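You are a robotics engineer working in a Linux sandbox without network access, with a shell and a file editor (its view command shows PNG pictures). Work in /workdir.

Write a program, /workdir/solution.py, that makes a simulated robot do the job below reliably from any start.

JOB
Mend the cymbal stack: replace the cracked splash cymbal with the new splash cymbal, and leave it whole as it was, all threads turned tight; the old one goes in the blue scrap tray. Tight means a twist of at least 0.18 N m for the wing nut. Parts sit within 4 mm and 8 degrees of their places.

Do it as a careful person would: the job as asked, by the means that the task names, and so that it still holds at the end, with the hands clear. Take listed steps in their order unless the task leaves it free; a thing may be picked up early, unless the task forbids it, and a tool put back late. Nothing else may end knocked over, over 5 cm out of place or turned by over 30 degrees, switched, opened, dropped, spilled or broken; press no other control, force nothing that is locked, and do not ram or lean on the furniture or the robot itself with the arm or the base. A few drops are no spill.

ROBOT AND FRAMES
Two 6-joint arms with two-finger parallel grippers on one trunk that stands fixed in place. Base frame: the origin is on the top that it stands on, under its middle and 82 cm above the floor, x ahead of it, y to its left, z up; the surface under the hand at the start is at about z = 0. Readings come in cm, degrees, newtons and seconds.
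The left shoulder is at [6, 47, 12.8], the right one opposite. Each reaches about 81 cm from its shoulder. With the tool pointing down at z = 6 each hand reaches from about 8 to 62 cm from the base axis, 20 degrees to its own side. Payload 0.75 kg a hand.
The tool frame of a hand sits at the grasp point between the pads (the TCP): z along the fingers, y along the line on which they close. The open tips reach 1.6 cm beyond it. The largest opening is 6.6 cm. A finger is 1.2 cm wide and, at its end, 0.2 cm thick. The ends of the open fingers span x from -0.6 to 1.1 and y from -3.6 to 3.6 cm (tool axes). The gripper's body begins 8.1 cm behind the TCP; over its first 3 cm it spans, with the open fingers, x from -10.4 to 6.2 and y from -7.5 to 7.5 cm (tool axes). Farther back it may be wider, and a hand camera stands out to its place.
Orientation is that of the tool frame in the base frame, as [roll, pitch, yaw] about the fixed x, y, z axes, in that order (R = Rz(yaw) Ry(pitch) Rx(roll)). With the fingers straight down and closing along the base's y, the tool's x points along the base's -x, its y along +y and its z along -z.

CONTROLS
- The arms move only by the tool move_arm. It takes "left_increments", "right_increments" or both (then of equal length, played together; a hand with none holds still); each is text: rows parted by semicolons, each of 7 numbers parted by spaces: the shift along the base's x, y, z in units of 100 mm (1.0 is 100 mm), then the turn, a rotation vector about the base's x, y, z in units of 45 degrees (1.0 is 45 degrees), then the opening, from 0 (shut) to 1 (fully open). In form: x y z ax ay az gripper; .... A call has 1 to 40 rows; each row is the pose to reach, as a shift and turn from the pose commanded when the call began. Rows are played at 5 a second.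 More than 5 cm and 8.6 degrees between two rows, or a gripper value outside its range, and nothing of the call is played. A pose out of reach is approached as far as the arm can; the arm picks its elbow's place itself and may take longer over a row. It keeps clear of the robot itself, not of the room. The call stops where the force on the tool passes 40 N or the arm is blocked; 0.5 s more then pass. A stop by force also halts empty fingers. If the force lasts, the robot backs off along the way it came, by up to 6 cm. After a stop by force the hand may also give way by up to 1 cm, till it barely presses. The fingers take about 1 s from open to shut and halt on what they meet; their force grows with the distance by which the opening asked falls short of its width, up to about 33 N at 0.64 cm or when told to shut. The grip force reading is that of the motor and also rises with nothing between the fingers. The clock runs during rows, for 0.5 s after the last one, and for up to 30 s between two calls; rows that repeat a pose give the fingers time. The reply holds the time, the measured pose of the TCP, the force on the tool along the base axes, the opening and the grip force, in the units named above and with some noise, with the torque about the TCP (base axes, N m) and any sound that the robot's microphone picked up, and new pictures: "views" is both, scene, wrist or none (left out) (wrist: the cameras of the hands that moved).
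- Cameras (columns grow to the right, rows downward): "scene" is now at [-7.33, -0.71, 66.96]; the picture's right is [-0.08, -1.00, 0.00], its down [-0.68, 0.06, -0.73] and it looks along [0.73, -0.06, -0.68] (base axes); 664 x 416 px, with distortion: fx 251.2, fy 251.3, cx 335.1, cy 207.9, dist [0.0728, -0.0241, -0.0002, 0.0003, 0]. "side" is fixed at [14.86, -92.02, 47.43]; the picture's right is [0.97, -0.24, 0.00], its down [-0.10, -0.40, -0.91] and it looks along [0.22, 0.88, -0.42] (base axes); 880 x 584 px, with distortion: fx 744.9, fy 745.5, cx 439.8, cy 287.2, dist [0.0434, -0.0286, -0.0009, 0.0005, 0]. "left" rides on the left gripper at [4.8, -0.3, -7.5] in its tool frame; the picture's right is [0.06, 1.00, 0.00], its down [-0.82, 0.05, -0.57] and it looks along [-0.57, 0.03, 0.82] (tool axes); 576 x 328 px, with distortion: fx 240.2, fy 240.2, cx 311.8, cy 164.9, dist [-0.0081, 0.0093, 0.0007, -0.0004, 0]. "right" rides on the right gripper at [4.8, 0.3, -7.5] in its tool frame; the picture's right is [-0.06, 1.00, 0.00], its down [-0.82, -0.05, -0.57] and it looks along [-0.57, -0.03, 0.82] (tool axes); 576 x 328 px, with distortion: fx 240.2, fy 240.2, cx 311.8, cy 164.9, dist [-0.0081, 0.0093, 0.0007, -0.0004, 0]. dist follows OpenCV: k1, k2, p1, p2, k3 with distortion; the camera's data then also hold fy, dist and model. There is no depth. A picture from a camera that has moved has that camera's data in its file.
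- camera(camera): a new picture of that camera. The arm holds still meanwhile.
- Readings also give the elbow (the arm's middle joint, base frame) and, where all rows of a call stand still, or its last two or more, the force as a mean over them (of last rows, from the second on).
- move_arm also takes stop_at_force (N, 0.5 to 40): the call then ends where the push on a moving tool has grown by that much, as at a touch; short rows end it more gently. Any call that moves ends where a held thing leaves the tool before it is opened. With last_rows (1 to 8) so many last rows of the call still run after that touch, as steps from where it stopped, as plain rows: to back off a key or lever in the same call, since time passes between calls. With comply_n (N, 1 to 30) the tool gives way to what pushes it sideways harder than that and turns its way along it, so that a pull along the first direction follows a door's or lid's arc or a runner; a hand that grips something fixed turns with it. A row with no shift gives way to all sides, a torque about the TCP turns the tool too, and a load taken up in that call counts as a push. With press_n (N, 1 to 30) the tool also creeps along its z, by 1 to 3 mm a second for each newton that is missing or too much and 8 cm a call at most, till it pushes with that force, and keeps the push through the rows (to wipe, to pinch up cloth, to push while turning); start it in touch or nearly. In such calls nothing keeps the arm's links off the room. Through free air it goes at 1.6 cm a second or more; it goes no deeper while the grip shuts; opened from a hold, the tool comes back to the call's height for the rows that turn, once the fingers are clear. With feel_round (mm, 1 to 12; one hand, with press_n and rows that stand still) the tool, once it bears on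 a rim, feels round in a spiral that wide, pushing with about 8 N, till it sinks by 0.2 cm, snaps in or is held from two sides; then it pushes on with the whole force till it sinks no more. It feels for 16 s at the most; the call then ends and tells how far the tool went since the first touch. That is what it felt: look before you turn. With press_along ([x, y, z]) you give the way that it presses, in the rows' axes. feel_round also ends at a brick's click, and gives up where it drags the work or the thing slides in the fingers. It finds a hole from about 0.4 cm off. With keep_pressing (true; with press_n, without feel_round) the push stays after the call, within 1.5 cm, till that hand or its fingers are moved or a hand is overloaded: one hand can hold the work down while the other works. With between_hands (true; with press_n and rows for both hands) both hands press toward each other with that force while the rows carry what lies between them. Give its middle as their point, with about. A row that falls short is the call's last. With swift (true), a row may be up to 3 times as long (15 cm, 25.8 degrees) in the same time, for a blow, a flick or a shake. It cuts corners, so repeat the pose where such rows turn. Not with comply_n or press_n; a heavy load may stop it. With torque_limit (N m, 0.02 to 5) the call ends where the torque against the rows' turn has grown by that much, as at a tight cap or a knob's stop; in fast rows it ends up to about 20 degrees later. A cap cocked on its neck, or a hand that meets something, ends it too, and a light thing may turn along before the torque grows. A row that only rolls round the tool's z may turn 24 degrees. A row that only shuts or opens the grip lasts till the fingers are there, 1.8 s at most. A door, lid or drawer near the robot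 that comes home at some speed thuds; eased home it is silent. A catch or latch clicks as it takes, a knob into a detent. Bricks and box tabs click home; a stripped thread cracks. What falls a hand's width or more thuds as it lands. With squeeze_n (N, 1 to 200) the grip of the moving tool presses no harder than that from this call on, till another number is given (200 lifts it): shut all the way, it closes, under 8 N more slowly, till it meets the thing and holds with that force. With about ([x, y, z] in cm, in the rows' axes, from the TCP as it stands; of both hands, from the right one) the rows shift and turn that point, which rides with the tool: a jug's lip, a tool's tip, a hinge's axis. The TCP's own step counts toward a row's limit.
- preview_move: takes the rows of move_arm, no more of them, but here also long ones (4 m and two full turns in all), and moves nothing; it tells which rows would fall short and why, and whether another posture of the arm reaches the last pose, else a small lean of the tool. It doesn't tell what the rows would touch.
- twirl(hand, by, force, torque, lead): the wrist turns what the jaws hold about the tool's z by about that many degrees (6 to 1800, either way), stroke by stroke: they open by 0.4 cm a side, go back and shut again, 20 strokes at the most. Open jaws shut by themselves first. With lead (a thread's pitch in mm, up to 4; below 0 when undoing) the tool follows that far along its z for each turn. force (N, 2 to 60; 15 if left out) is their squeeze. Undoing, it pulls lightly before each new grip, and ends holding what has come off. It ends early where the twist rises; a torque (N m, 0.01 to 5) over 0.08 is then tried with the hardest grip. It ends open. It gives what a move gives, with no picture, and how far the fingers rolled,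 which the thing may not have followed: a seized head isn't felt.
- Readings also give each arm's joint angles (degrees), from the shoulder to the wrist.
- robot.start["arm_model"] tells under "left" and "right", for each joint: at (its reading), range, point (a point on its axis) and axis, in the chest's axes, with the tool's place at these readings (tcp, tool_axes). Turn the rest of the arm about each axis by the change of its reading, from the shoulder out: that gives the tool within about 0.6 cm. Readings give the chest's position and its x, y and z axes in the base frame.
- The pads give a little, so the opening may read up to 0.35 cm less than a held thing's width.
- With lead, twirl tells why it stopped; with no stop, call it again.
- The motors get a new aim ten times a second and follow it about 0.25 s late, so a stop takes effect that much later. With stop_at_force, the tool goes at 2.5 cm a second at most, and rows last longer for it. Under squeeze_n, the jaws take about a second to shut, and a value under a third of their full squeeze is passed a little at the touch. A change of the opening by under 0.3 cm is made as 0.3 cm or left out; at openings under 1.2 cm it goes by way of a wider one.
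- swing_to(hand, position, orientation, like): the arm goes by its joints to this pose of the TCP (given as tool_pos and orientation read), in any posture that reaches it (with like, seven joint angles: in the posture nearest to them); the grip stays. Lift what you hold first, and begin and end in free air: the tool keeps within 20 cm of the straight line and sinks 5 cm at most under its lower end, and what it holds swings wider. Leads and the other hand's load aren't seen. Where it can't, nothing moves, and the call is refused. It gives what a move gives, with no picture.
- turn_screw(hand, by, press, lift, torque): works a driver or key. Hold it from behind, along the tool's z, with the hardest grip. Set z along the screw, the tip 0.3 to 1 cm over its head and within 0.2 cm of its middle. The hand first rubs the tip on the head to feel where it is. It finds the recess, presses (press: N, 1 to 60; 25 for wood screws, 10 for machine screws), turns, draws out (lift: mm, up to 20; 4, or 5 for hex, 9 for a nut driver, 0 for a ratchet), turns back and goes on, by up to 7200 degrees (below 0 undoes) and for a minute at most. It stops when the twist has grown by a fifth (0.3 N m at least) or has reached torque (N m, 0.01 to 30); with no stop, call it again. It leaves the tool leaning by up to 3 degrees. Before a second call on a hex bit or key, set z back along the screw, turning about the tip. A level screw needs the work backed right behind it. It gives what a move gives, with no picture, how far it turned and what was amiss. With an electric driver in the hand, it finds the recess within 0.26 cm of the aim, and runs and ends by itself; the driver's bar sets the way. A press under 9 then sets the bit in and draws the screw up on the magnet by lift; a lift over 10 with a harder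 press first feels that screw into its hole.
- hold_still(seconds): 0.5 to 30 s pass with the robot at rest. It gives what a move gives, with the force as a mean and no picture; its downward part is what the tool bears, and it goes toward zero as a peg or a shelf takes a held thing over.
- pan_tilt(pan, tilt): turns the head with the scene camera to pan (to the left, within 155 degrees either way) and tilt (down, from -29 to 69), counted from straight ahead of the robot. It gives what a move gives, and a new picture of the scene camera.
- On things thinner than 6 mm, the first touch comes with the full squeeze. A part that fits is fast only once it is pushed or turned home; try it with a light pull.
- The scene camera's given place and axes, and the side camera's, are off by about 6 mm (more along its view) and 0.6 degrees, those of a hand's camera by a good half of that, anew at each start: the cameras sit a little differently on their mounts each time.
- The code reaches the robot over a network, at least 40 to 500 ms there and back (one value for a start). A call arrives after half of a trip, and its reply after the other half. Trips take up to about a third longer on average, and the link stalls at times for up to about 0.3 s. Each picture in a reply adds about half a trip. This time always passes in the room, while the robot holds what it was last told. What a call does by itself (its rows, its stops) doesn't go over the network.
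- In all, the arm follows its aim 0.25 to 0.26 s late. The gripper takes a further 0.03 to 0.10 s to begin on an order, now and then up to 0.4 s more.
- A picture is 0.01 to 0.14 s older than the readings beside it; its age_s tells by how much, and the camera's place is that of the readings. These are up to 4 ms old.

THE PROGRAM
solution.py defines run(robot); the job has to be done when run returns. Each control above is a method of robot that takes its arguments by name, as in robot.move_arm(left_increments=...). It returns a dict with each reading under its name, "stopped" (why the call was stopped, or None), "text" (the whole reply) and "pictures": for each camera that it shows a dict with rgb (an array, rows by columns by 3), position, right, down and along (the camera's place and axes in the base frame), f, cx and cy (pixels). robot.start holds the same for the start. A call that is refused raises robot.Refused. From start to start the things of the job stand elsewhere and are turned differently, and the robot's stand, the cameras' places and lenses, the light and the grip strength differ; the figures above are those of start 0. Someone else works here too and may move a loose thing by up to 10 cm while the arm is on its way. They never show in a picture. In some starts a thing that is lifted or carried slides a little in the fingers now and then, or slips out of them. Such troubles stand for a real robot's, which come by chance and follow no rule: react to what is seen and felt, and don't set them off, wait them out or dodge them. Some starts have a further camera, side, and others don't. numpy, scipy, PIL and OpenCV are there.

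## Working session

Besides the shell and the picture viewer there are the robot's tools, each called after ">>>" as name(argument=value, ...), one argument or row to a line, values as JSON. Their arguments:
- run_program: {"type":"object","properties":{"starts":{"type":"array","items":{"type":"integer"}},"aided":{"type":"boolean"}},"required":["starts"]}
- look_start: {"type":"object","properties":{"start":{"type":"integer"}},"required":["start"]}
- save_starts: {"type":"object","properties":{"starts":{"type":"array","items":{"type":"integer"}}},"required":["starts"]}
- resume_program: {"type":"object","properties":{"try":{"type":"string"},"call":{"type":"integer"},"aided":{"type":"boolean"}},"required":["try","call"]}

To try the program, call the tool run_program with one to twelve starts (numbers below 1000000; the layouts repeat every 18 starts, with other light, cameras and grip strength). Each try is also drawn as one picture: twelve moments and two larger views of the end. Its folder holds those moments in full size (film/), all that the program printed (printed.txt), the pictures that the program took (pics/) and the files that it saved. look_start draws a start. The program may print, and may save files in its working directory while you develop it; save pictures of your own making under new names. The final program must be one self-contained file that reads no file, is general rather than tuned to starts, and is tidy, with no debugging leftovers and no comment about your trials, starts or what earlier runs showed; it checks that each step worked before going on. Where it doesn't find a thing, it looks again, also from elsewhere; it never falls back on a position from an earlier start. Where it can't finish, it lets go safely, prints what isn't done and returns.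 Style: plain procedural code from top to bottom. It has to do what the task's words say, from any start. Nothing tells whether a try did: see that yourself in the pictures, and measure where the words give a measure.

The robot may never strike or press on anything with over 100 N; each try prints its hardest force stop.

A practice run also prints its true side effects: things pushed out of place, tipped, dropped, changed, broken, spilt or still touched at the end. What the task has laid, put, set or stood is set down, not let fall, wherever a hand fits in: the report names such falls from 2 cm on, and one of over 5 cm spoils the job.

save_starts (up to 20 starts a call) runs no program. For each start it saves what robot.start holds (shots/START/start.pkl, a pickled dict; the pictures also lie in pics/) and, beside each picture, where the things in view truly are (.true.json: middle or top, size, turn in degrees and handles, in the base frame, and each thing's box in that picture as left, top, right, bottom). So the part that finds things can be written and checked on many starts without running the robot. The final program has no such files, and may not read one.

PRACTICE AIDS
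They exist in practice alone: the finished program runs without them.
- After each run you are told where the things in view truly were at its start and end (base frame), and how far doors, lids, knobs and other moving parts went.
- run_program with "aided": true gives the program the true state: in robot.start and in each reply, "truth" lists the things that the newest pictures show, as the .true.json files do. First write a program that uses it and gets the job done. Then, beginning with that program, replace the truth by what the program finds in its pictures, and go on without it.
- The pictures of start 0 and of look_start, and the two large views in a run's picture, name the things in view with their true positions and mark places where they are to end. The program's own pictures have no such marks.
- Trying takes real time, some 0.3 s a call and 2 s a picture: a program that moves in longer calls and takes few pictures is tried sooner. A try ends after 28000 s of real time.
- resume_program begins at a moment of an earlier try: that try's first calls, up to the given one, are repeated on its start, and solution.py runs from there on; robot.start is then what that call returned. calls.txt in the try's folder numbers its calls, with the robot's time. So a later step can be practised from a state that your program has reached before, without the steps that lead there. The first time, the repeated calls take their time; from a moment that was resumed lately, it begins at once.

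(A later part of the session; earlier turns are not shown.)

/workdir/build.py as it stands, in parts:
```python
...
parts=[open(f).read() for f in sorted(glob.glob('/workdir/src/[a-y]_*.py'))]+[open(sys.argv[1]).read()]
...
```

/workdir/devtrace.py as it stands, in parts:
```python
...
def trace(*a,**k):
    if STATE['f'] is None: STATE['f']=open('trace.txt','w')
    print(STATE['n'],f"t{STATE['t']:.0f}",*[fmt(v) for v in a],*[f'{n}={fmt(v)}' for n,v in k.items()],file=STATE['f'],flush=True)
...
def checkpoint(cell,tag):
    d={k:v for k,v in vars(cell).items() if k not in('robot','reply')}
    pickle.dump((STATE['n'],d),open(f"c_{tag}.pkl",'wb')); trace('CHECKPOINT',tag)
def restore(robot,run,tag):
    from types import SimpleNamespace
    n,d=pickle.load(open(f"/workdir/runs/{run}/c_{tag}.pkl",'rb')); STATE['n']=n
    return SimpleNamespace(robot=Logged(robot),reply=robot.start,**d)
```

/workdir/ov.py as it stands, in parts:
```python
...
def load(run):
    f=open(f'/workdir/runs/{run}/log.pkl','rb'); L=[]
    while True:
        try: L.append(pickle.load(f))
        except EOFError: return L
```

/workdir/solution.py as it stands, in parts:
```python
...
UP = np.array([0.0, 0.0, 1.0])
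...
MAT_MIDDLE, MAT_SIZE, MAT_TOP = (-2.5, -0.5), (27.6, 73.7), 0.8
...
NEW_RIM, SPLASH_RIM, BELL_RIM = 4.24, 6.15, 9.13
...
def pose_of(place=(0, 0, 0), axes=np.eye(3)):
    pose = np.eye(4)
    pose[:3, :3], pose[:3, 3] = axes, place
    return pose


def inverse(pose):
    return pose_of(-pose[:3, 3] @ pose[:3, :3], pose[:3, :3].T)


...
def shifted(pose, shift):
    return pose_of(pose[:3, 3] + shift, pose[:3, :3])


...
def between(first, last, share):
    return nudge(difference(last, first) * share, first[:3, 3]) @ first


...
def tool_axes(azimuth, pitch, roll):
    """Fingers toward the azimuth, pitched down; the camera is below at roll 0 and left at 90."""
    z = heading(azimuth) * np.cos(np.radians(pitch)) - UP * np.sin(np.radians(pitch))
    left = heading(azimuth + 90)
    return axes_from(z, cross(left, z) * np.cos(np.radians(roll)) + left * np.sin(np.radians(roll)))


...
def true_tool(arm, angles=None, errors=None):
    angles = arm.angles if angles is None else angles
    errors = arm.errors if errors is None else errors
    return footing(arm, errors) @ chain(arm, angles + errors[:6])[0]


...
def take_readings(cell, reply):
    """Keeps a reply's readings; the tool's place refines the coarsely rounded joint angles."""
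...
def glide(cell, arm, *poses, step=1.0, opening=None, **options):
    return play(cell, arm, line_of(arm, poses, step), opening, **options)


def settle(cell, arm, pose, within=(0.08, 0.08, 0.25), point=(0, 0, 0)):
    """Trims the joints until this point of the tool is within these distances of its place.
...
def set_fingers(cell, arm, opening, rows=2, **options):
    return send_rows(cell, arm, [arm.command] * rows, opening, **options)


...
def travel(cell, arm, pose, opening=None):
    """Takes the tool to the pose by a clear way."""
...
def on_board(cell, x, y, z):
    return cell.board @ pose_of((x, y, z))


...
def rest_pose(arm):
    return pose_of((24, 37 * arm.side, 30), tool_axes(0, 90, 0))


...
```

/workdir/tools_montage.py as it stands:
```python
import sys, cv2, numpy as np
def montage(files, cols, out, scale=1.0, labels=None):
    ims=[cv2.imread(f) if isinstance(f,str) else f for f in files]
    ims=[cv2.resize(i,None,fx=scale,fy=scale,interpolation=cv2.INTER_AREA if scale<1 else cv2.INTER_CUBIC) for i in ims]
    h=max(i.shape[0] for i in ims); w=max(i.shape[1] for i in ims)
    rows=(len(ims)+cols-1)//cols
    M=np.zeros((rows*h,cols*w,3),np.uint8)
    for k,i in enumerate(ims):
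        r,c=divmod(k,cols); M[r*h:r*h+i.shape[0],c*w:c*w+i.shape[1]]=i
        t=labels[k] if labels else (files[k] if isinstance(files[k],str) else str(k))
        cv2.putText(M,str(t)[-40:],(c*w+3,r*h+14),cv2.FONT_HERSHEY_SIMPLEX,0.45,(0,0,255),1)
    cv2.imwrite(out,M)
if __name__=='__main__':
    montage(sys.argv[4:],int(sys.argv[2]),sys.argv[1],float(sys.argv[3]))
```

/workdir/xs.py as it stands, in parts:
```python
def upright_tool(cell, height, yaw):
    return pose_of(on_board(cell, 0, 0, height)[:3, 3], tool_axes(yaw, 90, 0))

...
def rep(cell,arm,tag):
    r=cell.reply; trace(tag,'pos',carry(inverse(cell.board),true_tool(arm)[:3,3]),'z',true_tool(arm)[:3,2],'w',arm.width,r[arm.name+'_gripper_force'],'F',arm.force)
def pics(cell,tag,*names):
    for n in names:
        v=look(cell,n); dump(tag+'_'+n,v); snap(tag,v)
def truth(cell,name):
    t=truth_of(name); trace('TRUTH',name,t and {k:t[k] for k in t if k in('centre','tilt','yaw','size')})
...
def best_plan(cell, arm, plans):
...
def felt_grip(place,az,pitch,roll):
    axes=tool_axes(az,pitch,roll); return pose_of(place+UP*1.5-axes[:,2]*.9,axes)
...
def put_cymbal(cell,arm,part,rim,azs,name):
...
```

```bash
cd /workdir; cat x3.py devtrace.py ov.py build.py
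```

```text
def upright_tool(cell, height, yaw):
    return pose_of(on_board(cell, 0, 0, height)[:3, 3], tool_axes(yaw, 90, 0))

def pinch_in_part(part, azimuth, roll, depth=2.2):
    axes = tool_axes(azimuth, -part.slope, roll)
    return pose_of(-part.radius * heading(azimuth) + axes[:, 2] * (depth - 1.6), axes)

def tipped(pose, part, azimuth, tilt):
    pivot = carry(pose, 1.5 * heading(azimuth) + UP * (part.height - 0.15))
    return turning(heading(azimuth + 90) * tilt, pivot) @ pose

def rep(cell,arm,tag):
    r=cell.reply; trace(tag,'pos',carry(inverse(cell.board),true_tool(arm)[:3,3]),'z',true_tool(arm)[:3,2],'w',arm.width,r[arm.name+'_gripper_force'],'F',arm.force)
def pics(cell,tag,*names):
    for n in names:
        v=look(cell,n); dump(tag+'_'+n,v); snap(tag,v)
def truth(cell,name):
    t=truth_of(name); trace('TRUTH',name,t and {k:t[k] for k in t if k in('centre','tilt','yaw','size')})
def scoop_pose(part, azimuth, pitch, roll, depth):
    axes = tool_axes(azimuth, pitch, roll)
    tip = carry(part.pose, (depth - part.radius) * heading(azimuth) - UP * (0.45 + depth * np.tan(np.radians(pitch))))
    return pose_of(tip - axes @ [0, -3.3 * np.sign(axes[2, 1]), 1.6], axes)
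def best_plan(cell, arm, plans):
    best=(-9,None,None)
    for key,poses in plans:
        qs=[angles_for(arm,p) for p in poses]
        if any(q is None for q in qs) or np.abs(np.diff(qs,axis=0)).max()>60: continue
        room=min(3,min(clearance(cell,arm,q,False) for q in qs))
        if room>best[0]: best=(room,key,poses)
        if room>=3: break
    trace('plan',best[0],best[1])
    return best[1],best[2]
def felt_grip(place,az,pitch,roll):
    axes=tool_axes(az,pitch,roll); return pose_of(place+UP*1.5-axes[:,2]*.9,axes)
def held_at(part,place,az,tilt):
    h=unit(part.in_hand[:3,:3].T@[0,0,1]*[1,1,0])
    return turning(heading(az+90)*tilt,place)@pose_of(place,rotation(UP*(az-azimuth_of(h))))@inverse(part.in_hand)
def tip_pose(tip, azimuth, pitch, roll):
    axes = tool_axes(azimuth, pitch, roll)
    return pose_of(tip - axes @ [0, -3.3 * np.sign(axes[2, 1]), 1.6], axes)
def pick_cymbal(cell,arm,part,azs,tilts=(20,)):
    def plan(az,roll,tilt,p):
        g=tipped(part.pose,part,az,tilt)@pinch_in_part(part,az,roll); s=scoop_pose(part,az,p,roll,2.0); pre=shifted(s,-3*heading(az))
        return (az,roll,tilt,p),[shifted(pre,UP*4),pre,s,g,shifted(g,UP*7)]
    key,P=best_plan(cell,arm,[plan(az,r,t,p) for t in tilts for p in(18,26) for az in azs for r in(90,-90)])
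    for p in P: trace(p[:3,3],angles_for(arm,p),clearance(cell,arm,angles_for(arm,p),False))
    travel(cell,arm,P[0],1); glide(cell,arm,P[1]); settle(cell,arm,P[1],(.2,.2,.15)); glide(cell,arm,P[2],step=.5)
    glide(cell,arm,P[3],opening=.4,step=.4); set_fingers(cell,arm,0,squeeze_n=200); rep(cell,arm,'shut')
    glide(cell,arm,P[4],step=.3); rep(cell,arm,'up')
    part.in_hand=inverse(pinch_in_part(part,*key[:2])); part.pose=None; arm.held=part; part.roll=key[1]
def put_cymbal(cell,arm,part,rim,azs,name):
    seat=on_board(cell,0,0,rim); hole=UP*(part.height-.1)
    def plan(az,tilt):
        def at(z):
            p=held_at(part,on_board(cell,0,0,z)[:3,3],az,tilt); return shifted(p,on_board(cell,0,0,z)[:3,3]-carry(p@part.in_hand,hole))
        part.pose=seat; s=scoop_pose(part,az,14,part.roll,2.0); part.pose=None
        return (az,tilt),[at(16),at(13.6),at(rim+part.height+.3),s,shifted(s,-3*heading(az)),shifted(s,-3*heading(az)+UP*4)]
    key,P=best_plan(cell,arm,[plan(az,t) for t in (20,) for az in azs])
    travel(cell,arm,P[0]); glide(cell,arm,P[1]); settle(cell,arm,P[1],point=carry(part.in_hand,hole)); pics(cell,'over',arm.name,'scene'); truth(cell,name)
    checkpoint(cell,'over'+name[:3])
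    for k in range(1,5):
        glide(cell,arm,between(P[1],P[2],k/4),step=.25); trace('hole',carry(inverse(cell.board)@true_tool(arm)@part.in_hand,hole),arm.force); pics(cell,'down',arm.name); truth(cell,name)
    set_fingers(cell,arm,.5); arm.held=None; part.pose=seat; glide(cell,arm,P[3],opening=1,step=.3); pics(cell,'let',arm.name); truth(cell,name)
    glide(cell,arm,P[4],P[5],step=.6); pics(cell,'away',arm.name); truth(cell,name)
def run(robot):
    cell=restore(robot,'020_start4','feltoff'); take_readings(cell,robot.start)
    right=cell.arms['right']; left=cell.arms['left']
    bell=cell.parts['bell cymbal']; cracked=cell.parts['cracked splash']; new=cell.parts['new splash']
    arm=right
    pick_cymbal(cell,arm,cracked,(90,80,100))
    def plan(az,roll):
        h=heading(az); far=carry(cell.tray,(0,0,TRAY_FLOOR))+h*10.5
        down=held_at(cracked,far,az,21); down=shifted(down,far-carry(down@cracked.in_hand,unit(cracked.in_hand[:3,:3].T@[0,0,1]*[1,1,0])*10))
        tips=[tip_pose(far-h*d+UP*(z-TRAY_FLOOR),az,p,roll) for d,z,p in((17.3,5.3,24),(18.2,3.2,45),(19,2.9,52),(20.6,3.1,52),(21,8,52))]
        return (az,),[shifted(down,UP*6),shifted(down,UP*.7),down]+tips
    key,P=best_plan(cell,arm,[plan(az,cracked.roll) for az in(90,80,100,110,120)])
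    for p in P: trace(p[:3,3],angles_for(arm,p),clearance(cell,arm,angles_for(arm,p),False))
    travel(cell,arm,P[0]); glide(cell,arm,P[1]); settle(cell,arm,P[1],(.2,.2,.2)); glide(cell,arm,P[2],step=.2); pics(cell,'tray','right'); truth(cell,'cracked splash cymbal')
    set_fingers(cell,arm,.4); arm.held=None
    for p in P[3:]:
        glide(cell,arm,p,opening=1,step=.5); rep(cell,arm,'tray'); pics(cell,'tray','right'); truth(cell,'cracked splash cymbal')
    checkpoint(cell,'trayed')
    place=np.array([30,0,22.])
    pl=held_at(bell,place,-80,0); B=pl@bell.in_hand; B=pose_of(place)
    pr=B@pinch_in_part(bell,80,90)
    travel(cell,left,pl); settle(cell,left,pl,(.2,.2,.15))
    travel(cell,right,pr@pose_of((0,0,-6))); glide(cell,right,pr); settle(cell,right,pr,(.2,.2,.15)); pics(cell,'hand','right','scene'); truth(cell,'bell cymbal')
    set_fingers(cell,right,0,squeeze_n=200); rep(cell,right,'shut'); set_fingers(cell,left,1); left.held=None; right.held=bell; bell.in_hand=inverse(pinch_in_part(bell,80,90)); bell.roll=90
    glide(cell,left,pl@pose_of((0,0,-6))); pics(cell,'hand','scene'); truth(cell,'bell cymbal')
    travel(cell,right,held_at(bell,on_board(cell,4,-25,24)[:3,3],50,35))
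    checkpoint(cell,'handed')
    pick_cymbal(cell,left,new,(-90,-100,-110,-120,-80),(21,))
    pics(cell,'newup','scene'); truth(cell,'new splash cymbal')
    checkpoint(cell,'newup')
    put_cymbal(cell,left,new,SPLASH_RIM,(-90,-80,-100),'new splash cymbal')
    checkpoint(cell,'newon')
import pickle, copy, numpy as np, cv2
np.set_printoptions(precision=2,suppress=True,linewidth=200)
__all__=['trace','Logged','truth_of','snap','dump']
STATE={'n':0,'f':None,'t':0,'truth':{},'k':0}
def fmt(v):
    if isinstance(v,np.ndarray): return np.array2string(v.astype(float),precision=2,suppress_small=True,max_line_width=400).replace('\n','')
    if isinstance(v,(float,np.floating)): return f'{v:.2f}'
    return str(v)
def trace(*a,**k):
    if STATE['f'] is None: STATE['f']=open('trace.txt','w')
    print(STATE['n'],f"t{STATE['t']:.0f}",*[fmt(v) for v in a],*[f'{n}={fmt(v)}' for n,v in k.items()],file=STATE['f'],flush=True)
def truth_of(name): return STATE['truth'].get(name)
def dump(tag,obj):
    pickle.dump(obj,open(f"d_{STATE['n']:04d}_{tag}.pkl",'wb'))
def snap(tag,view,pixels=None):
    im=(np.clip(view.shade,0,1)[:,:,::-1]*255).astype(np.uint8); im=cv2.resize(im,None,fx=2,fy=2,interpolation=cv2.INTER_CUBIC)
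    if pixels is not None:
        for u,v in np.reshape(pixels,(-1,2)):
            if abs(u)<3000 and abs(v)<3000: cv2.circle(im,(int(round(2*u+.5)),int(round(2*v+.5))),1,(255,0,255),-1)
    STATE['k']+=1; cv2.imwrite(f"s_{STATE['n']:04d}_{STATE['k']}_{tag}.jpg",im)
class Logged:
    def __init__(s,robot):
        s._r=robot; s.start=robot.start; s.Refused=robot.Refused
        s._f=open('log.pkl','wb'); s._dump('start',{},robot.start)
    def _dump(s,name,kw,r):
        d={k:v for k,v in r.items() if k!='pictures'}
        d['pictures']={c:{a:b for a,b in p.items() if a!='rgb'} for c,p in r.get('pictures',{}).items()}
        STATE['t']=r.get('time_s',STATE['t'])
        if r.get('pictures'):
            for t in r.get('truth') or []: STATE['truth'][t['name']]=t
        if r.get('stopped'): trace('STOPPED',name,r['stopped'])
        extra=[l for l in r['text'].splitlines() if not l.startswith(('left_','right_','chest','head','time_s','taken','left joints allow','right joints allow'))]
        if extra and not r.get('stopped'): trace('TEXT',name,' | '.join(extra)[:400])
        pickle.dump((STATE['n'],name,kw,d),s._f); s._f.flush()
    def __getattr__(s,name):
        def call(**kw):
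            STATE['n']+=1
            r=getattr(s._r,name)(**kw); s._dump(name,kw,r); return r
        return call
__all__+=['checkpoint','restore']
def checkpoint(cell,tag):
    d={k:v for k,v in vars(cell).items() if k not in('robot','reply')}
    pickle.dump((STATE['n'],d),open(f"c_{tag}.pkl",'wb')); trace('CHECKPOINT',tag)
def restore(robot,run,tag):
    from types import SimpleNamespace
    n,d=pickle.load(open(f"/workdir/runs/{run}/c_{tag}.pkl",'rb')); STATE['n']=n
    return SimpleNamespace(robot=Logged(robot),reply=robot.start,**d)
import sys,pickle,glob,numpy as np,cv2
sys.path.insert(0,'/workdir')
from tools_montage import montage
import solution as S
from solution import *
from types import SimpleNamespace
np.set_printoptions(precision=2,suppress=True,linewidth=200)
def cell_of(run,tag):
    n,d=pickle.load(open(f'/workdir/runs/{run}/c_{tag}.pkl','rb')); return SimpleNamespace(**d)
def views(run,tag): return [pickle.load(open(f,'rb')) for f in sorted(glob.glob(f'/workdir/runs/{run}/d_*_{tag}.pkl'))]
def crop(view,centre,radius,pts=(),size=460,gamma=.8,colors=((255,0,255),(0,255,0),(255,255,0),(0,0,255))):
    c=project(view,np.asarray(centre,float)); r=radius*view.focal[0]/carry(inverse(view.pose),centre)[2]
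    k=size/(2*r); M=np.array([[k,0,size/2-k*c[0]],[0,k,size/2-k*c[1]]])
    im=cv2.warpAffine((np.clip(view.shade,0,1)**gamma*255).astype(np.uint8)[:,:,::-1].copy(),M,(size,size),flags=cv2.INTER_CUBIC)
    for i,P in enumerate(pts):
        P=np.asarray(P); P=P[:,0] if P.ndim==3 else P
        if len(P)==0: continue
        for u,v in project(view,P)*k+M[:,2]:
            if abs(u)<5000 and abs(v)<5000: cv2.circle(im,(int(round(u)),int(round(v))),1,colors[i%len(colors)],-1)
    return im
def sheet(ims,cols,out='/workdir/v/m.png'):
    h=max(i.shape[0] for i in ims); w=max(i.shape[1] for i in ims)
    rows=-(-len(ims)//cols); M=np.zeros((rows*h,cols*w,3),np.uint8)
    for i,im in enumerate(ims): M[i//cols*h:i//cols*h+im.shape[0],i%cols*w:i%cols*w+im.shape[1]]=im
    cv2.imwrite(out,M)
def triangulate(vs,pixels):
    A=np.zeros((3,3));b=np.zeros(3)
    for v,p in zip(vs,pixels):
        d=ray_through(v,p); P=np.eye(3)-np.outer(d,d); A+=P; b+=P@v.pose[:3,3]
    return np.linalg.solve(A,b)
def uncrop(view,centre,radius,px,size=460):
    c=project(view,np.asarray(centre,float)); r=radius*view.focal[0]/carry(inverse(view.pose),centre)[2]
    return c+(np.asarray(px,float)%size-size/2)*2*r/size
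def load(run):
    f=open(f'/workdir/runs/{run}/log.pkl','rb'); L=[]
    while True:
        try: L.append(pickle.load(f))
        except EOFError: return L
"""build.py job.py [final]: joins src/a..y and the given run part into solution.py"""
import sys, glob, re
parts=[open(f).read() for f in sorted(glob.glob('/workdir/src/[a-y]_*.py'))]+[open(sys.argv[1]).read()]
text=''.join(parts)
if len(sys.argv)>2:
    text=''.join(l for l in text.splitlines(True) if not l.rstrip().endswith('#dev'))
else:
    text=text.replace('import numpy as np\n','import numpy as np\nimport sys; sys.path.insert(0,"/workdir")\nfrom devtrace import *\n',1)
open('/workdir/solution.py' if len(sys.argv)<4 else sys.argv[3],'w').write(text)
```

```bash
cd /workdir; cat x4.py; ls runs; ls runs/021_start4 runs/021_start4/film | head -80; cat runs/021_start4/trace.txt | cut -c1-220 | head -120
```

```text
def run(robot):
    robot=Logged(robot)
    cell = SimpleNamespace(robot=robot, arms={name: set_up_arm(robot.start, name) for name in HANDS})
    take_readings(cell, robot.start)
    for arm in cell.arms.values():
        play(cell, arm, in_rows(arm, arm.angles, angles_for(arm, rest_pose(arm))))
    view=find_board(cell)
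    chance=np.random.default_rng(0)
    for arm in cell.arms.values():
        r=robot.swing_to(hand=arm.name,position=[24,37*arm.side,29],orientation=[180,0,180]); take_readings(cell,r)
        arm.command=angles_for(arm,pose_of((24,37*arm.side,29),tool_axes(0,90,0))); arm.sag*=0
        trace(arm.command,arm.angles,r[arm.name+'_tool_pos'],r[arm.name+'_orientation'])
        k=0
        while k<45:
            pose=pose_of((chance.uniform(15,42),chance.uniform(-10,35)*arm.side,chance.uniform(14,28)),tool_axes(chance.uniform(-110,-20)*arm.side,chance.uniform(-10,90),chance.uniform(-180,180)))
            q=angles_for(arm,pose)
            if q is None or clearance(cell,arm,q)<4: continue
            try: travel(cell,arm,pose)
            except Unfinished: continue
            k+=1
        travel(cell,arm,rest_pose(arm))
002_start2
003_start2
004_start10
004_start17
004_start4
005_start10
005_start4
006_start4
007_start0
007_start4
008_start4
009_start4
010_start0
010_start21
010_start4
011_start4
012_start4
013_start4
014_start4
015_start4
016_start4
017_start4
018_start4
019_start4
020_start4
021_start4
runs/021_start4:
c_handed.pkl
c_newon.pkl
c_newup.pkl
c_overnew.pkl
c_trayed.pkl
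calls.txt
d_0299_tray_right.pkl
d_0302_tray_right.pkl
d_0304_tray_right.pkl
d_0306_tray_right.pkl
d_0308_tray_right.pkl
d_0310_tray_right.pkl
d_0318_hand_right.pkl
d_0319_hand_scene.pkl
d_0323_hand_scene.pkl
d_0331_newup_scene.pkl
d_0336_over_left.pkl
d_0337_over_scene.pkl
d_0339_down_left.pkl
d_0341_down_left.pkl
d_0343_down_left.pkl
d_0345_down_left.pkl
d_0348_let_left.pkl
d_0350_away_left.pkl
film
film.png
log.pkl
pics
printed.txt
s_0299_1_tray.jpg
s_0302_2_tray.jpg
s_0304_3_tray.jpg
s_0306_4_tray.jpg
s_0308_5_tray.jpg
s_0310_6_tray.jpg
s_0318_7_hand.jpg
s_0319_8_hand.jpg
s_0323_9_hand.jpg
s_0331_10_newup.jpg
s_0336_11_over.jpg
s_0337_12_over.jpg
s_0339_13_down.jpg
s_0341_14_down.jpg
s_0343_15_down.jpg
s_0345_16_down.jpg
s_0348_17_let.jpg
s_0350_18_away.jpg
solution.py
trace.txt

runs/021_start4/film:
00_587s.png
01_619s.png
02_619s.png
03_655s.png
04_690s.png
05_700s.png
06_700s.png
07_706s.png
08_729s.png
09_742s.png
10_742s.png
11_757s.png
289 t637 plan 3 (90, 90, 20, 18)
289 t637 [ 28.97 -11.28  12.68] [ 33.95   4.95 135.6  110.95  54.63 -52.01] 6.53
289 t637 [ 28.97 -11.28   8.68] [ 34.03  12.37 136.85 116.6   57.48 -61.93] 3.19
289 t637 [28.97 -8.28  8.68] [ 38.74  14.49 132.9  120.16  54.47 -61.13] 3.19
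289 t637 [28.97 -9.19 10.1 ] [ 36.28  15.86 135.11 123.89  64.37 -66.35] 3.29
289 t637 [28.97 -9.19 17.1 ] [ 36.15   3.38 132.86 116.34  58.   -51.13] 7.59
294 t649 shut pos [ 0.01 -9.6   9.94] z [-0.    0.98 -0.18] w 0.18 29.70 F [ 0.5 -0.5  0.8]
295 t655 up pos [-0.07 -9.51 16.58] z [-0.    0.98 -0.19] w 0.18 30.00 F [ 1.3  0.5 -9.8]
295 t655 plan 1.60 (110,)
295 t655 [ 29.1  -31.91  14.25] [ -8.91   9.29 131.91  66.09  98.52 -57.76] 4.90
295 t655 [ 29.1  -31.91   8.95] [ -8.84  18.87 132.95  65.22  93.38 -67.1 ] 2.30
295 t655 [ 29.1  -31.91   8.25] [ -8.84  20.22 132.94  65.17  92.72 -68.27] 1.60
295 t655 [ 28.87 -31.28   8.97] [ -5.34   9.78 134.14  61.69  84.44 -59.14] 3.35
295 t655 [ 28.73 -30.89   6.66] [  3.31   1.2  135.61  52.34  67.95 -46.3 ] 3.54
295 t655 [ 28.86 -31.25   6.19] [  6.23  -1.19 135.56  47.18  63.58 -40.4 ] 4.30
295 t655 [ 29.41 -32.75   6.39] [  2.97  -0.85 134.64  45.57  65.58 -41.89] 5.30
295 t655 [ 29.55 -33.13  11.29] [  2.1   -7.23 130.21  42.65  74.35 -35.09] 9.39
299 t664 TRUTH cracked splash cymbal {'centre': [25.1, -23.4, 5.8], 'size': [20.0, 20.0, 2.3], 'yaw': -69.0, 'tilt': 21}
301 t668 tray pos [ -0.32 -31.48   8.87] z [-0.31  0.86 -0.41] w 6.60 0.10 F [ 6.5 -0.9 -5.6]
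302 t668 TRUTH cracked splash cymbal {'centre': [25.2, -23.8, 4.7], 'size': [20.0, 20.0, 2.3], 'yaw': -69.0, 'tilt': 14}
303 t671 tray pos [ -0.41 -31.07   6.6 ] z [-0.25  0.66 -0.7 ] w 6.60 0.00 F [ 7.3 -0.4 -5.7]
304 t671 TRUTH cracked splash cymbal {'centre': [25.4, -24.2, 4.0], 'size': [20.0, 20.0, 2.3], 'yaw': -69.0, 'tilt': 10}
305 t672 tray pos [ -0.27 -31.5    6.11] z [-0.22  0.58 -0.79] w 6.60 0.10 F [ 3.  -0.8 -4.5]
306 t672 TRUTH cracked splash cymbal {'centre': [25.6, -24.8, 3.9], 'size': [20.0, 20.0, 2.3], 'yaw': -69.0, 'tilt': 9}
307 t674 tray pos [  0.4  -32.95   6.32] z [-0.21  0.58 -0.79] w 6.60 0.10 F [-5.7  1.5 -1.1]
308 t674 TRUTH cracked splash cymbal {'centre': [26.2, -26.3, 4.0], 'size': [20.0, 20.0, 2.3], 'yaw': -69.0, 'tilt': 10}
309 t677 tray pos [  0.51 -33.49  11.16] z [-0.21  0.58 -0.79] w 6.60 0.10 F [ 0.9  0.4 -8.5]
310 t677 TRUTH cracked splash cymbal {'centre': [26.2, -26.2, 5.9], 'size': [20.0, 20.0, 2.3], 'yaw': -69.0, 'tilt': 22}
310 t677 CHECKPOINT trayed
319 t700 TRUTH bell cymbal {'centre': [29.4, -0.4, 23.0], 'size': [14.0, 14.0, 1.9], 'yaw': -95.0, 'tilt': 1}
320 t702 shut pos [ 0.12 -6.49 22.03] z [0.17 0.96 0.21] w 0.16 30.40 F [-4.  -4.7  1.5]
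323 t706 TRUTH bell cymbal {'centre': [29.4, -0.3, 22.9], 'size': [14.0, 14.0, 1.9], 'yaw': -95.0, 'tilt': 2}
324 t711 CHECKPOINT handed
324 t711 plan 1.73 (-120, 90, 21, 26)
324 t711 [35.37 35.76 10.48] [ -5.93  19.58 111.65  46.85  96.76 129.59] 4.89
324 t711 [35.37 35.76  6.48] [ -5.94  24.94 112.8   46.51  92.3  124.84] 2.40
324 t711 [33.87 33.16  6.48] [ -2.14  22.8  116.85  49.38  89.16 125.1 ] 2.40
324 t711 [34.56 34.36  8.38] [ -6.05  29.4  113.02  54.02 102.1  122.07] 1.73
324 t711 [34.56 34.36 15.38] [ -6.03  19.62 111.7   56.43 108.42 131.5 ] 4.29
329 t723 shut pos [ 5.82 34.2   8.34] z [-0.49 -0.85 -0.19] w 0.16 29.60 F [-6.2 -1.5  1.3]
330 t729 up pos [ 5.73 34.16 15.12] z [-0.49 -0.85 -0.2 ] w 0.16 30.30 F [ 1.7  0.2 -7.8]
331 t729 TRUTH new splash cymbal {'centre': [29.4, 26.3, 12.6], 'size': [20.0, 20.0, 2.3], 'yaw': -88.0, 'tilt': 22}
331 t729 CHECKPOINT newup
331 t729 plan 1.72 (-80, 20)
337 t742 TRUTH new splash cymbal {'centre': [28.2, 0.2, 12.7], 'size': [20.0, 20.0, 2.3], 'yaw': -48.0, 'tilt': 20}
337 t742 CHECKPOINT overnew
338 t744 hole [-0.03  0.17 11.77] [ 1.1 -0.3  2.3]
339 t744 TRUTH new splash cymbal {'centre': [28.1, 0.5, 10.8], 'size': [20.0, 20.0, 2.3], 'yaw': -48.0, 'tilt': 21}
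340 t746 hole [ 0.1   0.2  10.75] [ 0.9 -3.1  1.6]
341 t746 TRUTH new splash cymbal {'centre': [28.2, 0.4, 9.8], 'size': [20.0, 20.0, 2.3], 'yaw': -48.0, 'tilt': 21}
342 t748 hole [0.07 0.19 9.47] [ 2.4 -1.5  3.3]
343 t748 TRUTH new splash cymbal {'centre': [28.2, 0.4, 8.6], 'size': [20.0, 20.0, 2.3], 'yaw': -48.0, 'tilt': 21}
344 t750 hole [0.06 0.15 8.59] [0.6 0.5 4.9]
345 t750 TRUTH new splash cymbal {'centre': [28.2, 0.3, 7.9], 'size': [20.0, 20.0, 2.3], 'yaw': -49.0, 'tilt': 19}
348 t753 TRUTH new splash cymbal {'centre': [28.3, 0.2, 7.3], 'size': [20.0, 20.0, 2.3], 'yaw': -50.0, 'tilt': 0}
350 t757 TRUTH new splash cymbal {'centre': [28.3, 0.2, 7.3], 'size': [20.0, 20.0, 2.3], 'yaw': -50.0, 'tilt': 0}
350 t757 CHECKPOINT newon
```

View /workdir/start0/pics/000_side.png

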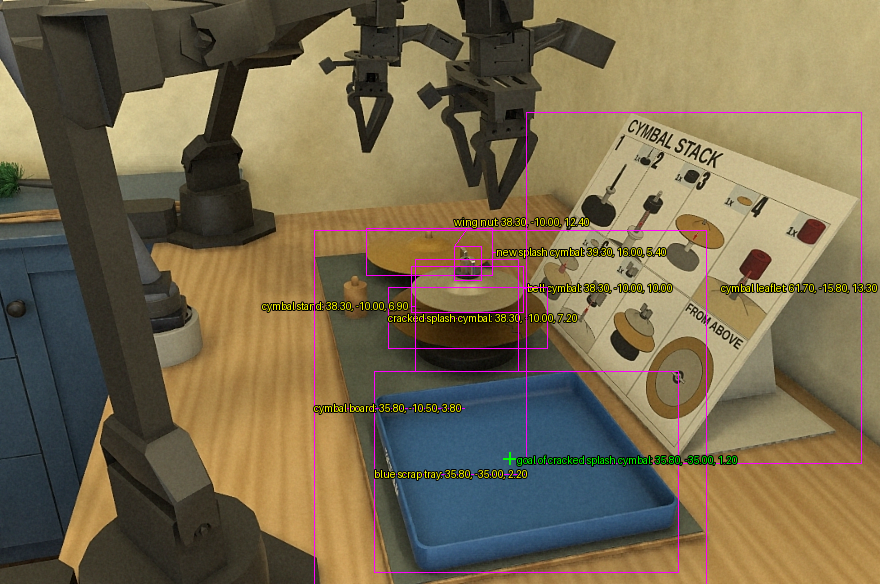

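```bash
cd /workdir; for r in 016 018 020; do echo "=== $r"; sed -n '/^def run/,$p' runs/${r}_start4/solution.py | cut -c1-330; done; cat runs/020_start4/trace.txt | cut -c1-200 | tail -32
```

```text
=== 016
def run(robot):
    cell=restore(robot,'012_start4','stroke12'); take_readings(cell,robot.start)
    arm=cell.arms['right']; left=cell.arms['left']
    tool=true_tool(arm); drop=tool[2,3]-11.8
    glide(cell,arm,shifted(tool,UP*2.0),step=.3); glide(cell,arm,shifted(tool,UP*4.0)); pics(cell,'nutheld','right')
    place=pose_of(on_board(cell,-13.5,-7,MAT_TOP+drop)[:3,3],tool_axes(90,90,0))
    trace(angles_for(arm,place),clearance(cell,arm,angles_for(arm,place),False))
    travel(cell,arm,shifted(place,UP*4)); glide(cell,arm,shifted(place,UP*.5)); settle(cell,arm,shifted(place,UP*.5),(.2,.2,.2))
    glide(cell,arm,shifted(place,UP*-.2),step=.2); rep(cell,arm,'down'); set_fingers(cell,arm,1.0); glide(cell,arm,shifted(place,UP*5)); pics(cell,'nutparked','right')
    for ax in (((60,70,-60),15,25),((90,40,-90),16,10)):
        travel(cell,arm,aimed_at(on_board(cell,0,0,11.5)[:3,3],tool_axes(*ax[0]),*ax[1:])); pics(cell,'rod','right')
    travel(cell,arm,rest_pose(arm)); pics(cell,'rod','scene')
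    checkpoint(cell,'nutoff')
    bell=cell.parts['bell cymbal']
    for az in (-100,-90,-80,-70,-60,-50):
        for roll in (90,-90):
            g=tipped(bell.pose,bell,az,20)@pinch_in_part(bell,az,roll)
            qs=[angles_for(left,p) for p in (g,g@pose_of((0,0,-4)))]
            trace(az,roll,qs[0],[None if q is None else round(clearance(cell,left,q,False),2) for q in qs])
=== 018
def run(robot):
    cell=restore(robot,'016_start4','nutoff'); take_readings(cell,robot.start)
    right=cell.arms['right']; arm=cell.arms['left']
    bell=cell.parts['bell cymbal']; az=-75; roll=90
    travel(cell,right,aimed_at(on_board(cell,0,4,10)[:3,3],tool_axes(30,20,-90),26,20))
    g=tipped(bell.pose,bell,az,20)@pinch_in_part(bell,az,roll)
    s=scoop_pose(bell,az,10,roll,2.0); pre=scoop_pose(bell,az,10,roll,2.0); pre=shifted(pre,-3*heading(az))
    for p in(g,s,pre): trace(p[:3,3],clearance(cell,arm,angles_for(arm,p),False))
    travel(cell,arm,shifted(pre,UP*4-heading(az)*1)); glide(cell,arm,pre); settle(cell,arm,pre,(.2,.2,.15)); pics(cell,'pre','left','right')
    glide(cell,arm,s,step=.5); settle(cell,arm,s,(.2,.2,.15)); pics(cell,'in','left','right')
    checkpoint(cell,'scooped')
    glide(cell,arm,g,opening=.5); rep(cell,arm,'half'); pics(cell,'half','left','right'); truth(cell,'bell cymbal')
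    set_fingers(cell,arm,0,squeeze_n=200); rep(cell,arm,'shut'); pics(cell,'shut','left','right','scene'); truth(cell,'bell cymbal')
    glide(cell,arm,shifted(g,UP*3),step=.3); rep(cell,arm,'up'); pics(cell,'up','left','right'); truth(cell,'bell cymbal')
    glide(cell,arm,shifted(g,UP*8),step=.5); rep(cell,arm,'up'); pics(cell,'up','left','right','scene'); truth(cell,'bell cymbal')
    bell.in_hand=inverse(pinch_in_part(bell,az,roll)); bell.pose=None; arm.held=bell
    checkpoint(cell,'bellup')
=== 020
def run(robot):
    cell=restore(robot,'018_start4','bellup'); take_readings(cell,robot.start)
    right=cell.arms['right']; left=cell.arms['left']
    bell=cell.parts['bell cymbal']; cracked=cell.parts['cracked splash']
    travel(cell,left,held_at(bell,on_board(cell,4,22,24)[:3,3],-50,35))
    arm=right
    a=on_board(cell,0,0,8.4)[:3,3]; b=on_board(cell,-13.5,1,MAT_TOP)[:3,3]
    key,P=best_plan(cell,arm,[((az,p,r),[felt_grip(a+UP*5.5,az,p,r),felt_grip(a,az,p,r)]) for p in(60,45) for az in(65,45,85) for r in(0,180)])
    travel(cell,arm,P[0]); glide(cell,arm,P[1]); settle(cell,arm,P[1]); 
    checkpoint(cell,'atfelt')
    set_fingers(cell,arm,.6); rep(cell,arm,'near')
    set_fingers(cell,arm,0,squeeze_n=2.5); rep(cell,arm,'shut'); set_fingers(cell,arm,0,rows=4); rep(cell,arm,'shut'); pics(cell,'feltgrip','right')
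    for h in (1,2,3,4,5.5):
        glide(cell,arm,shifted(P[1],UP*h),step=.3); rep(cell,arm,'up'); pics(cell,'feltup','right'); truth(cell,'thick felt')
    key,P=best_plan(cell,arm,[((az,),[felt_grip(b+UP*5,az,*key[1:]),felt_grip(b,az,*key[1:])]) for az in(80,90,70,100,60)])
    travel(cell,arm,P[0]); glide(cell,arm,shifted(P[1],UP*.5)); settle(cell,arm,shifted(P[1],UP*.5),(.2,.2,.2)); glide(cell,arm,shifted(P[1],-UP*.1),step=.2); rep(cell,arm,'down')
    set_fingers(cell,arm,1); glide(cell,arm,P[0]); pics(cell,'feltparked','right'); truth(cell,'thick felt')
    checkpoint(cell,'feltoff')
266 t602 plan 3 (65, 60, 0)
269 t610 CHECKPOINT atfelt
270 t612 near pos [-0.24 -0.37 10.59] z [ 0.21  0.46 -0.86] w 3.96 0.00 F [-1.5 -3.4  0.4]
271 t614 shut pos [-0.24 -0.39 10.56] z [ 0.21  0.46 -0.86] w 3.06 2.00 F [-2.2 -3.4  1.4]
272 t615 shut pos [-0.24 -0.39 10.56] z [ 0.21  0.46 -0.86] w 3.04 1.80 F [-2.  -3.7  2.1]
274 t617 up pos [-0.19 -0.45 11.35] z [ 0.21  0.45 -0.87] w 3.03 2.00 F [ 1.2  1.4 -5.4]
275 t617 TRUTH thick felt {'centre': [28.4, 0.0, 10.4], 'size': [3.4, 3.4, 2.4], 'yaw': -89.0, 'tilt': 0}
276 t619 up pos [-0.23 -0.39 12.38] z [ 0.21  0.45 -0.87] w 3.04 1.90 F [ 1.   1.8 -5. ]
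277 t619 TRUTH thick felt {'centre': [28.3, 0.1, 11.4], 'size': [3.4, 3.4, 2.4], 'yaw': -89.0, 'tilt': 0}
278 t621 up pos [-0.18 -0.35 13.4 ] z [ 0.21  0.45 -0.87] w 3.04 1.70 F [ 1.7  2.3 -5.5]
279 t621 TRUTH thick felt {'centre': [28.4, 0.2, 12.4], 'size': [3.4, 3.4, 2.4], 'yaw': -89.0, 'tilt': 0}
280 t623 up pos [-0.2  -0.43 14.42] z [ 0.21  0.45 -0.87] w 3.04 1.70 F [ 1.4  1.7 -4.7]
281 t623 TRUTH thick felt {'centre': [28.4, 0.1, 13.5], 'size': [3.4, 3.4, 2.4], 'yaw': -89.0, 'tilt': 0}
282 t625 up pos [-0.15 -0.45 15.87] z [ 0.21  0.45 -0.87] w 3.04 2.30 F [ 1.5  2.  -4.7]
283 t625 TRUTH thick felt {'centre': [28.4, 0.0, 14.9], 'size': [3.4, 3.4, 2.4], 'yaw': -89.0, 'tilt': 0}
283 t625 plan 2.35 (80,)
286 t634 down pos [-13.57   0.49   2.95] z [ 0.09  0.49 -0.87] w 3.04 2.40 F [-0.4 -1.5  3.4]
289 t637 TRUTH thick felt {'centre': [14.9, 1.0, 2.0], 'size': [3.4, 3.4, 2.4], 'yaw': -74.0, 'tilt': 0}
289 t637 CHECKPOINT feltoff
```

```bash
cd /workdir; python3 - <<'E'
import json,glob
for k in range(18):
    f=sorted(glob.glob(f'shots/{k}/pics/*scene.true.json'))[0]
    d=json.load(open(f)); d=d if isinstance(d,list) else d.get('things',d)
    print(k,[(t['name'][:9],t.get('centre'),t.get('yaw')) for t in d if t['name'] in('wing nut','blue scrap tray','cracked splash cymbal')], [t['name'] for t in d if 'cymbal' not in t['name'] and t['name'] not in('wing nut','blue scrap tray','scrap','thick felt','thin felt')])
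E
```

```text
0 [('wing nut', [38.3, -10.0, 12.4], -90.0), ('cracked s', [38.3, -10.0, 7.2], -90.0), ('blue scra', [35.8, -35.0, 2.2], -90.0)] []
1 [('wing nut', [38.3, 10.0, 12.4], -90.0), ('cracked s', [38.3, 10.0, 7.2], -90.0), ('blue scra', [35.8, -15.0, 2.2], -90.0)] []
2 [('wing nut', [28.3, 0.0, 12.4], -90.0), ('cracked s', [28.3, 0.0, 7.2], -90.0), ('blue scra', [25.8, -25.0, 2.2], -90.0)] []
3 [('wing nut', [38.3, -5.0, 12.4], -90.0), ('cracked s', [38.3, -5.0, 7.2], -90.0), ('blue scra', [35.8, -30.0, 2.2], -90.0)] []
4 [('wing nut', [28.3, 0.0, 12.4], -90.0), ('cracked s', [28.3, 0.0, 7.2], -90.0), ('blue scra', [25.8, -25.0, 2.2], -90.0)] []
5 [('wing nut', [28.3, 0.0, 12.4], -90.0), ('cracked s', [28.3, 0.0, 7.2], -90.0), ('blue scra', [25.8, -25.0, 2.2], -90.0)] []
6 [('wing nut', [28.3, 0.0, 12.4], -90.0), ('cracked s', [28.3, 0.0, 7.2], -90.0), ('blue scra', [25.8, -25.0, 2.2], -90.0)] []
7 [('wing nut', [28.3, 0.0, 12.4], -90.0), ('cracked s', [28.3, 0.0, 7.2], -90.0), ('blue scra', [25.8, -25.0, 2.2], -90.0)] []
8 [('wing nut', [28.3, 0.0, 12.4], -90.0), ('cracked s', [28.3, 0.0, 7.2], -90.0), ('blue scra', [25.8, -25.0, 2.2], -90.0)] []
9 [('wing nut', [28.3, 0.0, 12.4], -90.0), ('cracked s', [28.3, 0.0, 7.2], -90.0), ('blue scra', [25.8, -25.0, 2.2], -90.0)] []
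10 [('wing nut', [33.3, -5.0, 12.4], -90.0), ('cracked s', [33.3, -5.0, 7.2], -90.0), ('blue scra', [30.8, -30.0, 2.2], -90.0)] []
11 [('wing nut', [28.3, 0.0, 12.4], -90.0), ('cracked s', [28.3, 0.0, 7.2], -90.0), ('blue scra', [25.8, -25.0, 2.2], -90.0)] []
12 [('wing nut', [28.3, 0.0, 12.4], -90.0), ('cracked s', [28.3, 0.0, 7.2], -90.0), ('blue scra', [25.8, -25.0, 2.2], -90.0)] []
13 [('wing nut', [28.3, 0.0, 12.4], -90.0), ('cracked s', [28.3, 0.0, 7.2], -90.0), ('blue scra', [25.8, -25.0, 2.2], -90.0)] []
14 [('wing nut', [33.3, 5.0, 12.4], -90.0), ('cracked s', [33.3, 5.0, 7.2], -90.0), ('blue scra', [30.8, -20.0, 2.2], -90.0)] []
15 [('wing nut', [38.3, -5.0, 12.4], -90.0), ('cracked s', [38.3, -5.0, 7.2], -90.0), ('blue scra', [35.8, -30.0, 2.2], -90.0)] []
16 [('wing nut', [33.3, -5.0, 12.4], -90.0), ('cracked s', [33.3, -5.0, 7.2], -90.0), ('blue scra', [30.8, -30.0, 2.2], -90.0)] []
17 [('wing nut', [33.3, 5.0, 12.4], -90.0), ('cracked s', [33.3, 5.0, 7.2], -90.0), ('blue scra', [30.8, -20.0, 2.2], -90.0)] []
```

```bash
cd /workdir; sed -n '/^def run/,$p' runs/012_start4/solution.py | cut -c1-260; cat > x5.py <<'E'
def run(robot):
    cell=restore(robot,'021_start4','newon'); take_readings(cell,robot.start)
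    right=cell.arms['right']; left=cell.arms['left']
    bell=cell.parts['bell cymbal']; cell.parts['cracked splash'].pose=cell.tray@pose_of(UP*1.2)
    arm=left
    a=on_board(cell,0,0,8.4)[:3,3]; b=on_board(cell,-13.5,1,MAT_TOP)[:3,3]
    key,P=best_plan(cell,arm,[((az,p,r),[felt_grip(b+UP*5,az,p,r),felt_grip(b,az,p,r)]) for p in(60,70) for az in(-80,-90,-70,-100,-60) for r in(0,180)])
    travel(cell,arm,P[0],1); glide(cell,arm,P[1]); settle(cell,arm,P[1]); 
    set_fingers(cell,arm,.6); set_fingers(cell,arm,0,rows=4,squeeze_n=2.5); rep(cell,arm,'shut'); pics(cell,'feltgrip','left')
    g=inverse(true_tool(arm))@pose_of(b)
    glide(cell,arm,P[0]); pics(cell,'feltgrip','left'); truth(cell,'thick felt')
    key,P=best_plan(cell,arm,[((az,),[felt_grip(a+UP*h,az,*key[1:]) for h in(8,5.1,0)]) for az in(-65,-80,-45)])
    travel(cell,arm,P[0]); glide(cell,arm,P[1]); settle(cell,arm,P[1],point=g[:3,3]); pics(cell,'feltover','left','scene'); truth(cell,'thick felt')
    checkpoint(cell,'feltover')
    for k in range(1,6):
        glide(cell,arm,between(P[1],P[2],k/5),step=.25); rep(cell,arm,'down'); pics(cell,'feltdown','left'); truth(cell,'thick felt')
    set_fingers(cell,arm,1); glide(cell,arm,P[0]); pics(cell,'felton','left'); truth(cell,'thick felt')
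    travel(cell,arm,rest_pose(arm))
    checkpoint(cell,'felton')
    arm=right
    put_cymbal(cell,arm,bell,BELL_RIM,(75,85,65),'bell cymbal')
    checkpoint(cell,'bellon')
    place=pose_of(on_board(cell,-13.5,-7,MAT_TOP+2.1)[:3,3],tool_axes(90,90,0))
    travel(cell,arm,shifted(place,UP*4),1); glide(cell,arm,place); settle(cell,arm,place); pics(cell,'nutgrip','right'); truth(cell,'wing nut')
    set_fingers(cell,arm,0,squeeze_n=20); rep(cell,arm,'shut'); g=inverse(true_tool(arm))@on_board(cell,-13.5,-7,MAT_TOP)
    glide(cell,arm,shifted(place,UP*6)); pics(cell,'nutgrip','right'); truth(cell,'wing nut')
    travel(cell,arm,upright_tool(cell,19,90)); p=upright_tool(cell,13.4+2.1,90); glide(cell,arm,p); settle(cell,arm,p); pics(cell,'nutover','right','scene'); truth(cell,'wing nut')
    trace(arm.angles)
    checkpoint(cell,'nutover')
    for z in(12.8,12.3,11.8,11.6):
        glide(cell,arm,upright_tool(cell,z+2.1,90),step=.2); rep(cell,arm,'down'); pics(cell,'nutdown','right'); truth(cell,'wing nut')
    checkpoint(cell,'nutdown')
E
cat xs.py > job.py; echo >> job.py; cat x5.py >> job.py; python3 build.py job.py
```

```text
def run(robot):
    cell=restore(robot,'011_start4','stroke11'); take_readings(cell,robot.start)
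    arm=cell.arms['right']
    def rep(tag):
        r=cell.reply; trace(tag,'pos',carry(inverse(cell.board),true_tool(arm)[:3,3]),'z',true_tool(arm)[:2,2]*57,'q6',arm.angles[5],'w',arm.width,'F',arm.force,'T',r['right_ft_torque'][2])
    h=13.1+.75
    for k in range(12,36):
        set_fingers(cell,arm,1.0); roll(cell,arm,180,20)
        settle(cell,arm,upright_tool(cell,h,0),(.12,.12,.25))
        v=look(cell,'right'); dump('nut',v)
        set_fingers(cell,arm,0.0,squeeze_n=20); z0=true_tool(arm)[2,3]
        roll(cell,arm,-180); z1=true_tool(arm)[2,3]
        checkpoint(cell,f'stroke{k}')
        tool=true_tool(arm); c=arm.command
        glide(cell,arm,shifted(tool,UP*.6),step=.2); z2=true_tool(arm)[2,3]; rep(f'{k} {z1-z0:.2f} {z2-z1:.2f}')
        if z2-z1>.4: 
            glide(cell,arm,shifted(tool,UP*1.5),step=.2); rep('more'); v=look(cell,'right'); dump('pull',v)
            break
        h+=.0625
        send_rows(cell,arm,[c],0)
```

>>> resume_program(
  try="runs/021_start4",
  call=350,
  aided=true,
)

```text
start 4: the program ran to its end; ended at 862 s after 70 calls; force stops 0; side effects: cy stand is still touched; picture: runs/022_start4/film.png
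truly, at the start (base frame, cm): new splash cymbal middle [29.3, 26.0, 5.4], turned -90.0 degrees; bell cymbal middle [28.3, 0.0, 10.0], turned -90.0 degrees; wing nut middle [28.3, 0.0, 12.4], turned -90.0 degrees; cracked splash cymbal middle [28.3, 0.0, 7.2], turned -90.0 degrees; scrap top [25.8, -25.0, 1.2], turned -90.0 degrees; cymbal stand middle [28.3, 0.0, 6.9], turned -90.0 degrees; cymbal leaflet middle [52.8, 3.2, 13.3], turned -92.0 degrees; cymbal board middle [25.8, -0.5, 3.8], turned -90.0 degrees; blue scrap tray middle [25.8, -25.0, 2.2], turned -90.0 degrees
truly, at the end (base frame, cm): new splash cymbal middle [28.4, 0.1, 7.2], turned -49.0 degrees; thick felt middle [28.4, 0.0, 9.5], turned -70.0 degrees; bell cymbal middle [28.3, -0.1, 10.1], turned -101.0 degrees; wing nut middle [19.9, -10.1, 2.1], turned 16.0 degrees; cracked splash cymbal middle [25.2, -23.5, 2.3], turned -69.0 degrees; scrap top [25.8, -24.8, 1.1], turned -90.0 degrees; cymbal stand middle [28.3, 0.0, 6.8], turned -90.0 degrees; cymbal board middle [25.8, -0.5, 3.7], turned -90.0 degrees; cymbal leaflet middle [52.8, 3.2, 13.3], turned -92.0 degrees; blue scrap tray middle [25.8, -24.8, 2.1], turned -90.0 degrees
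```

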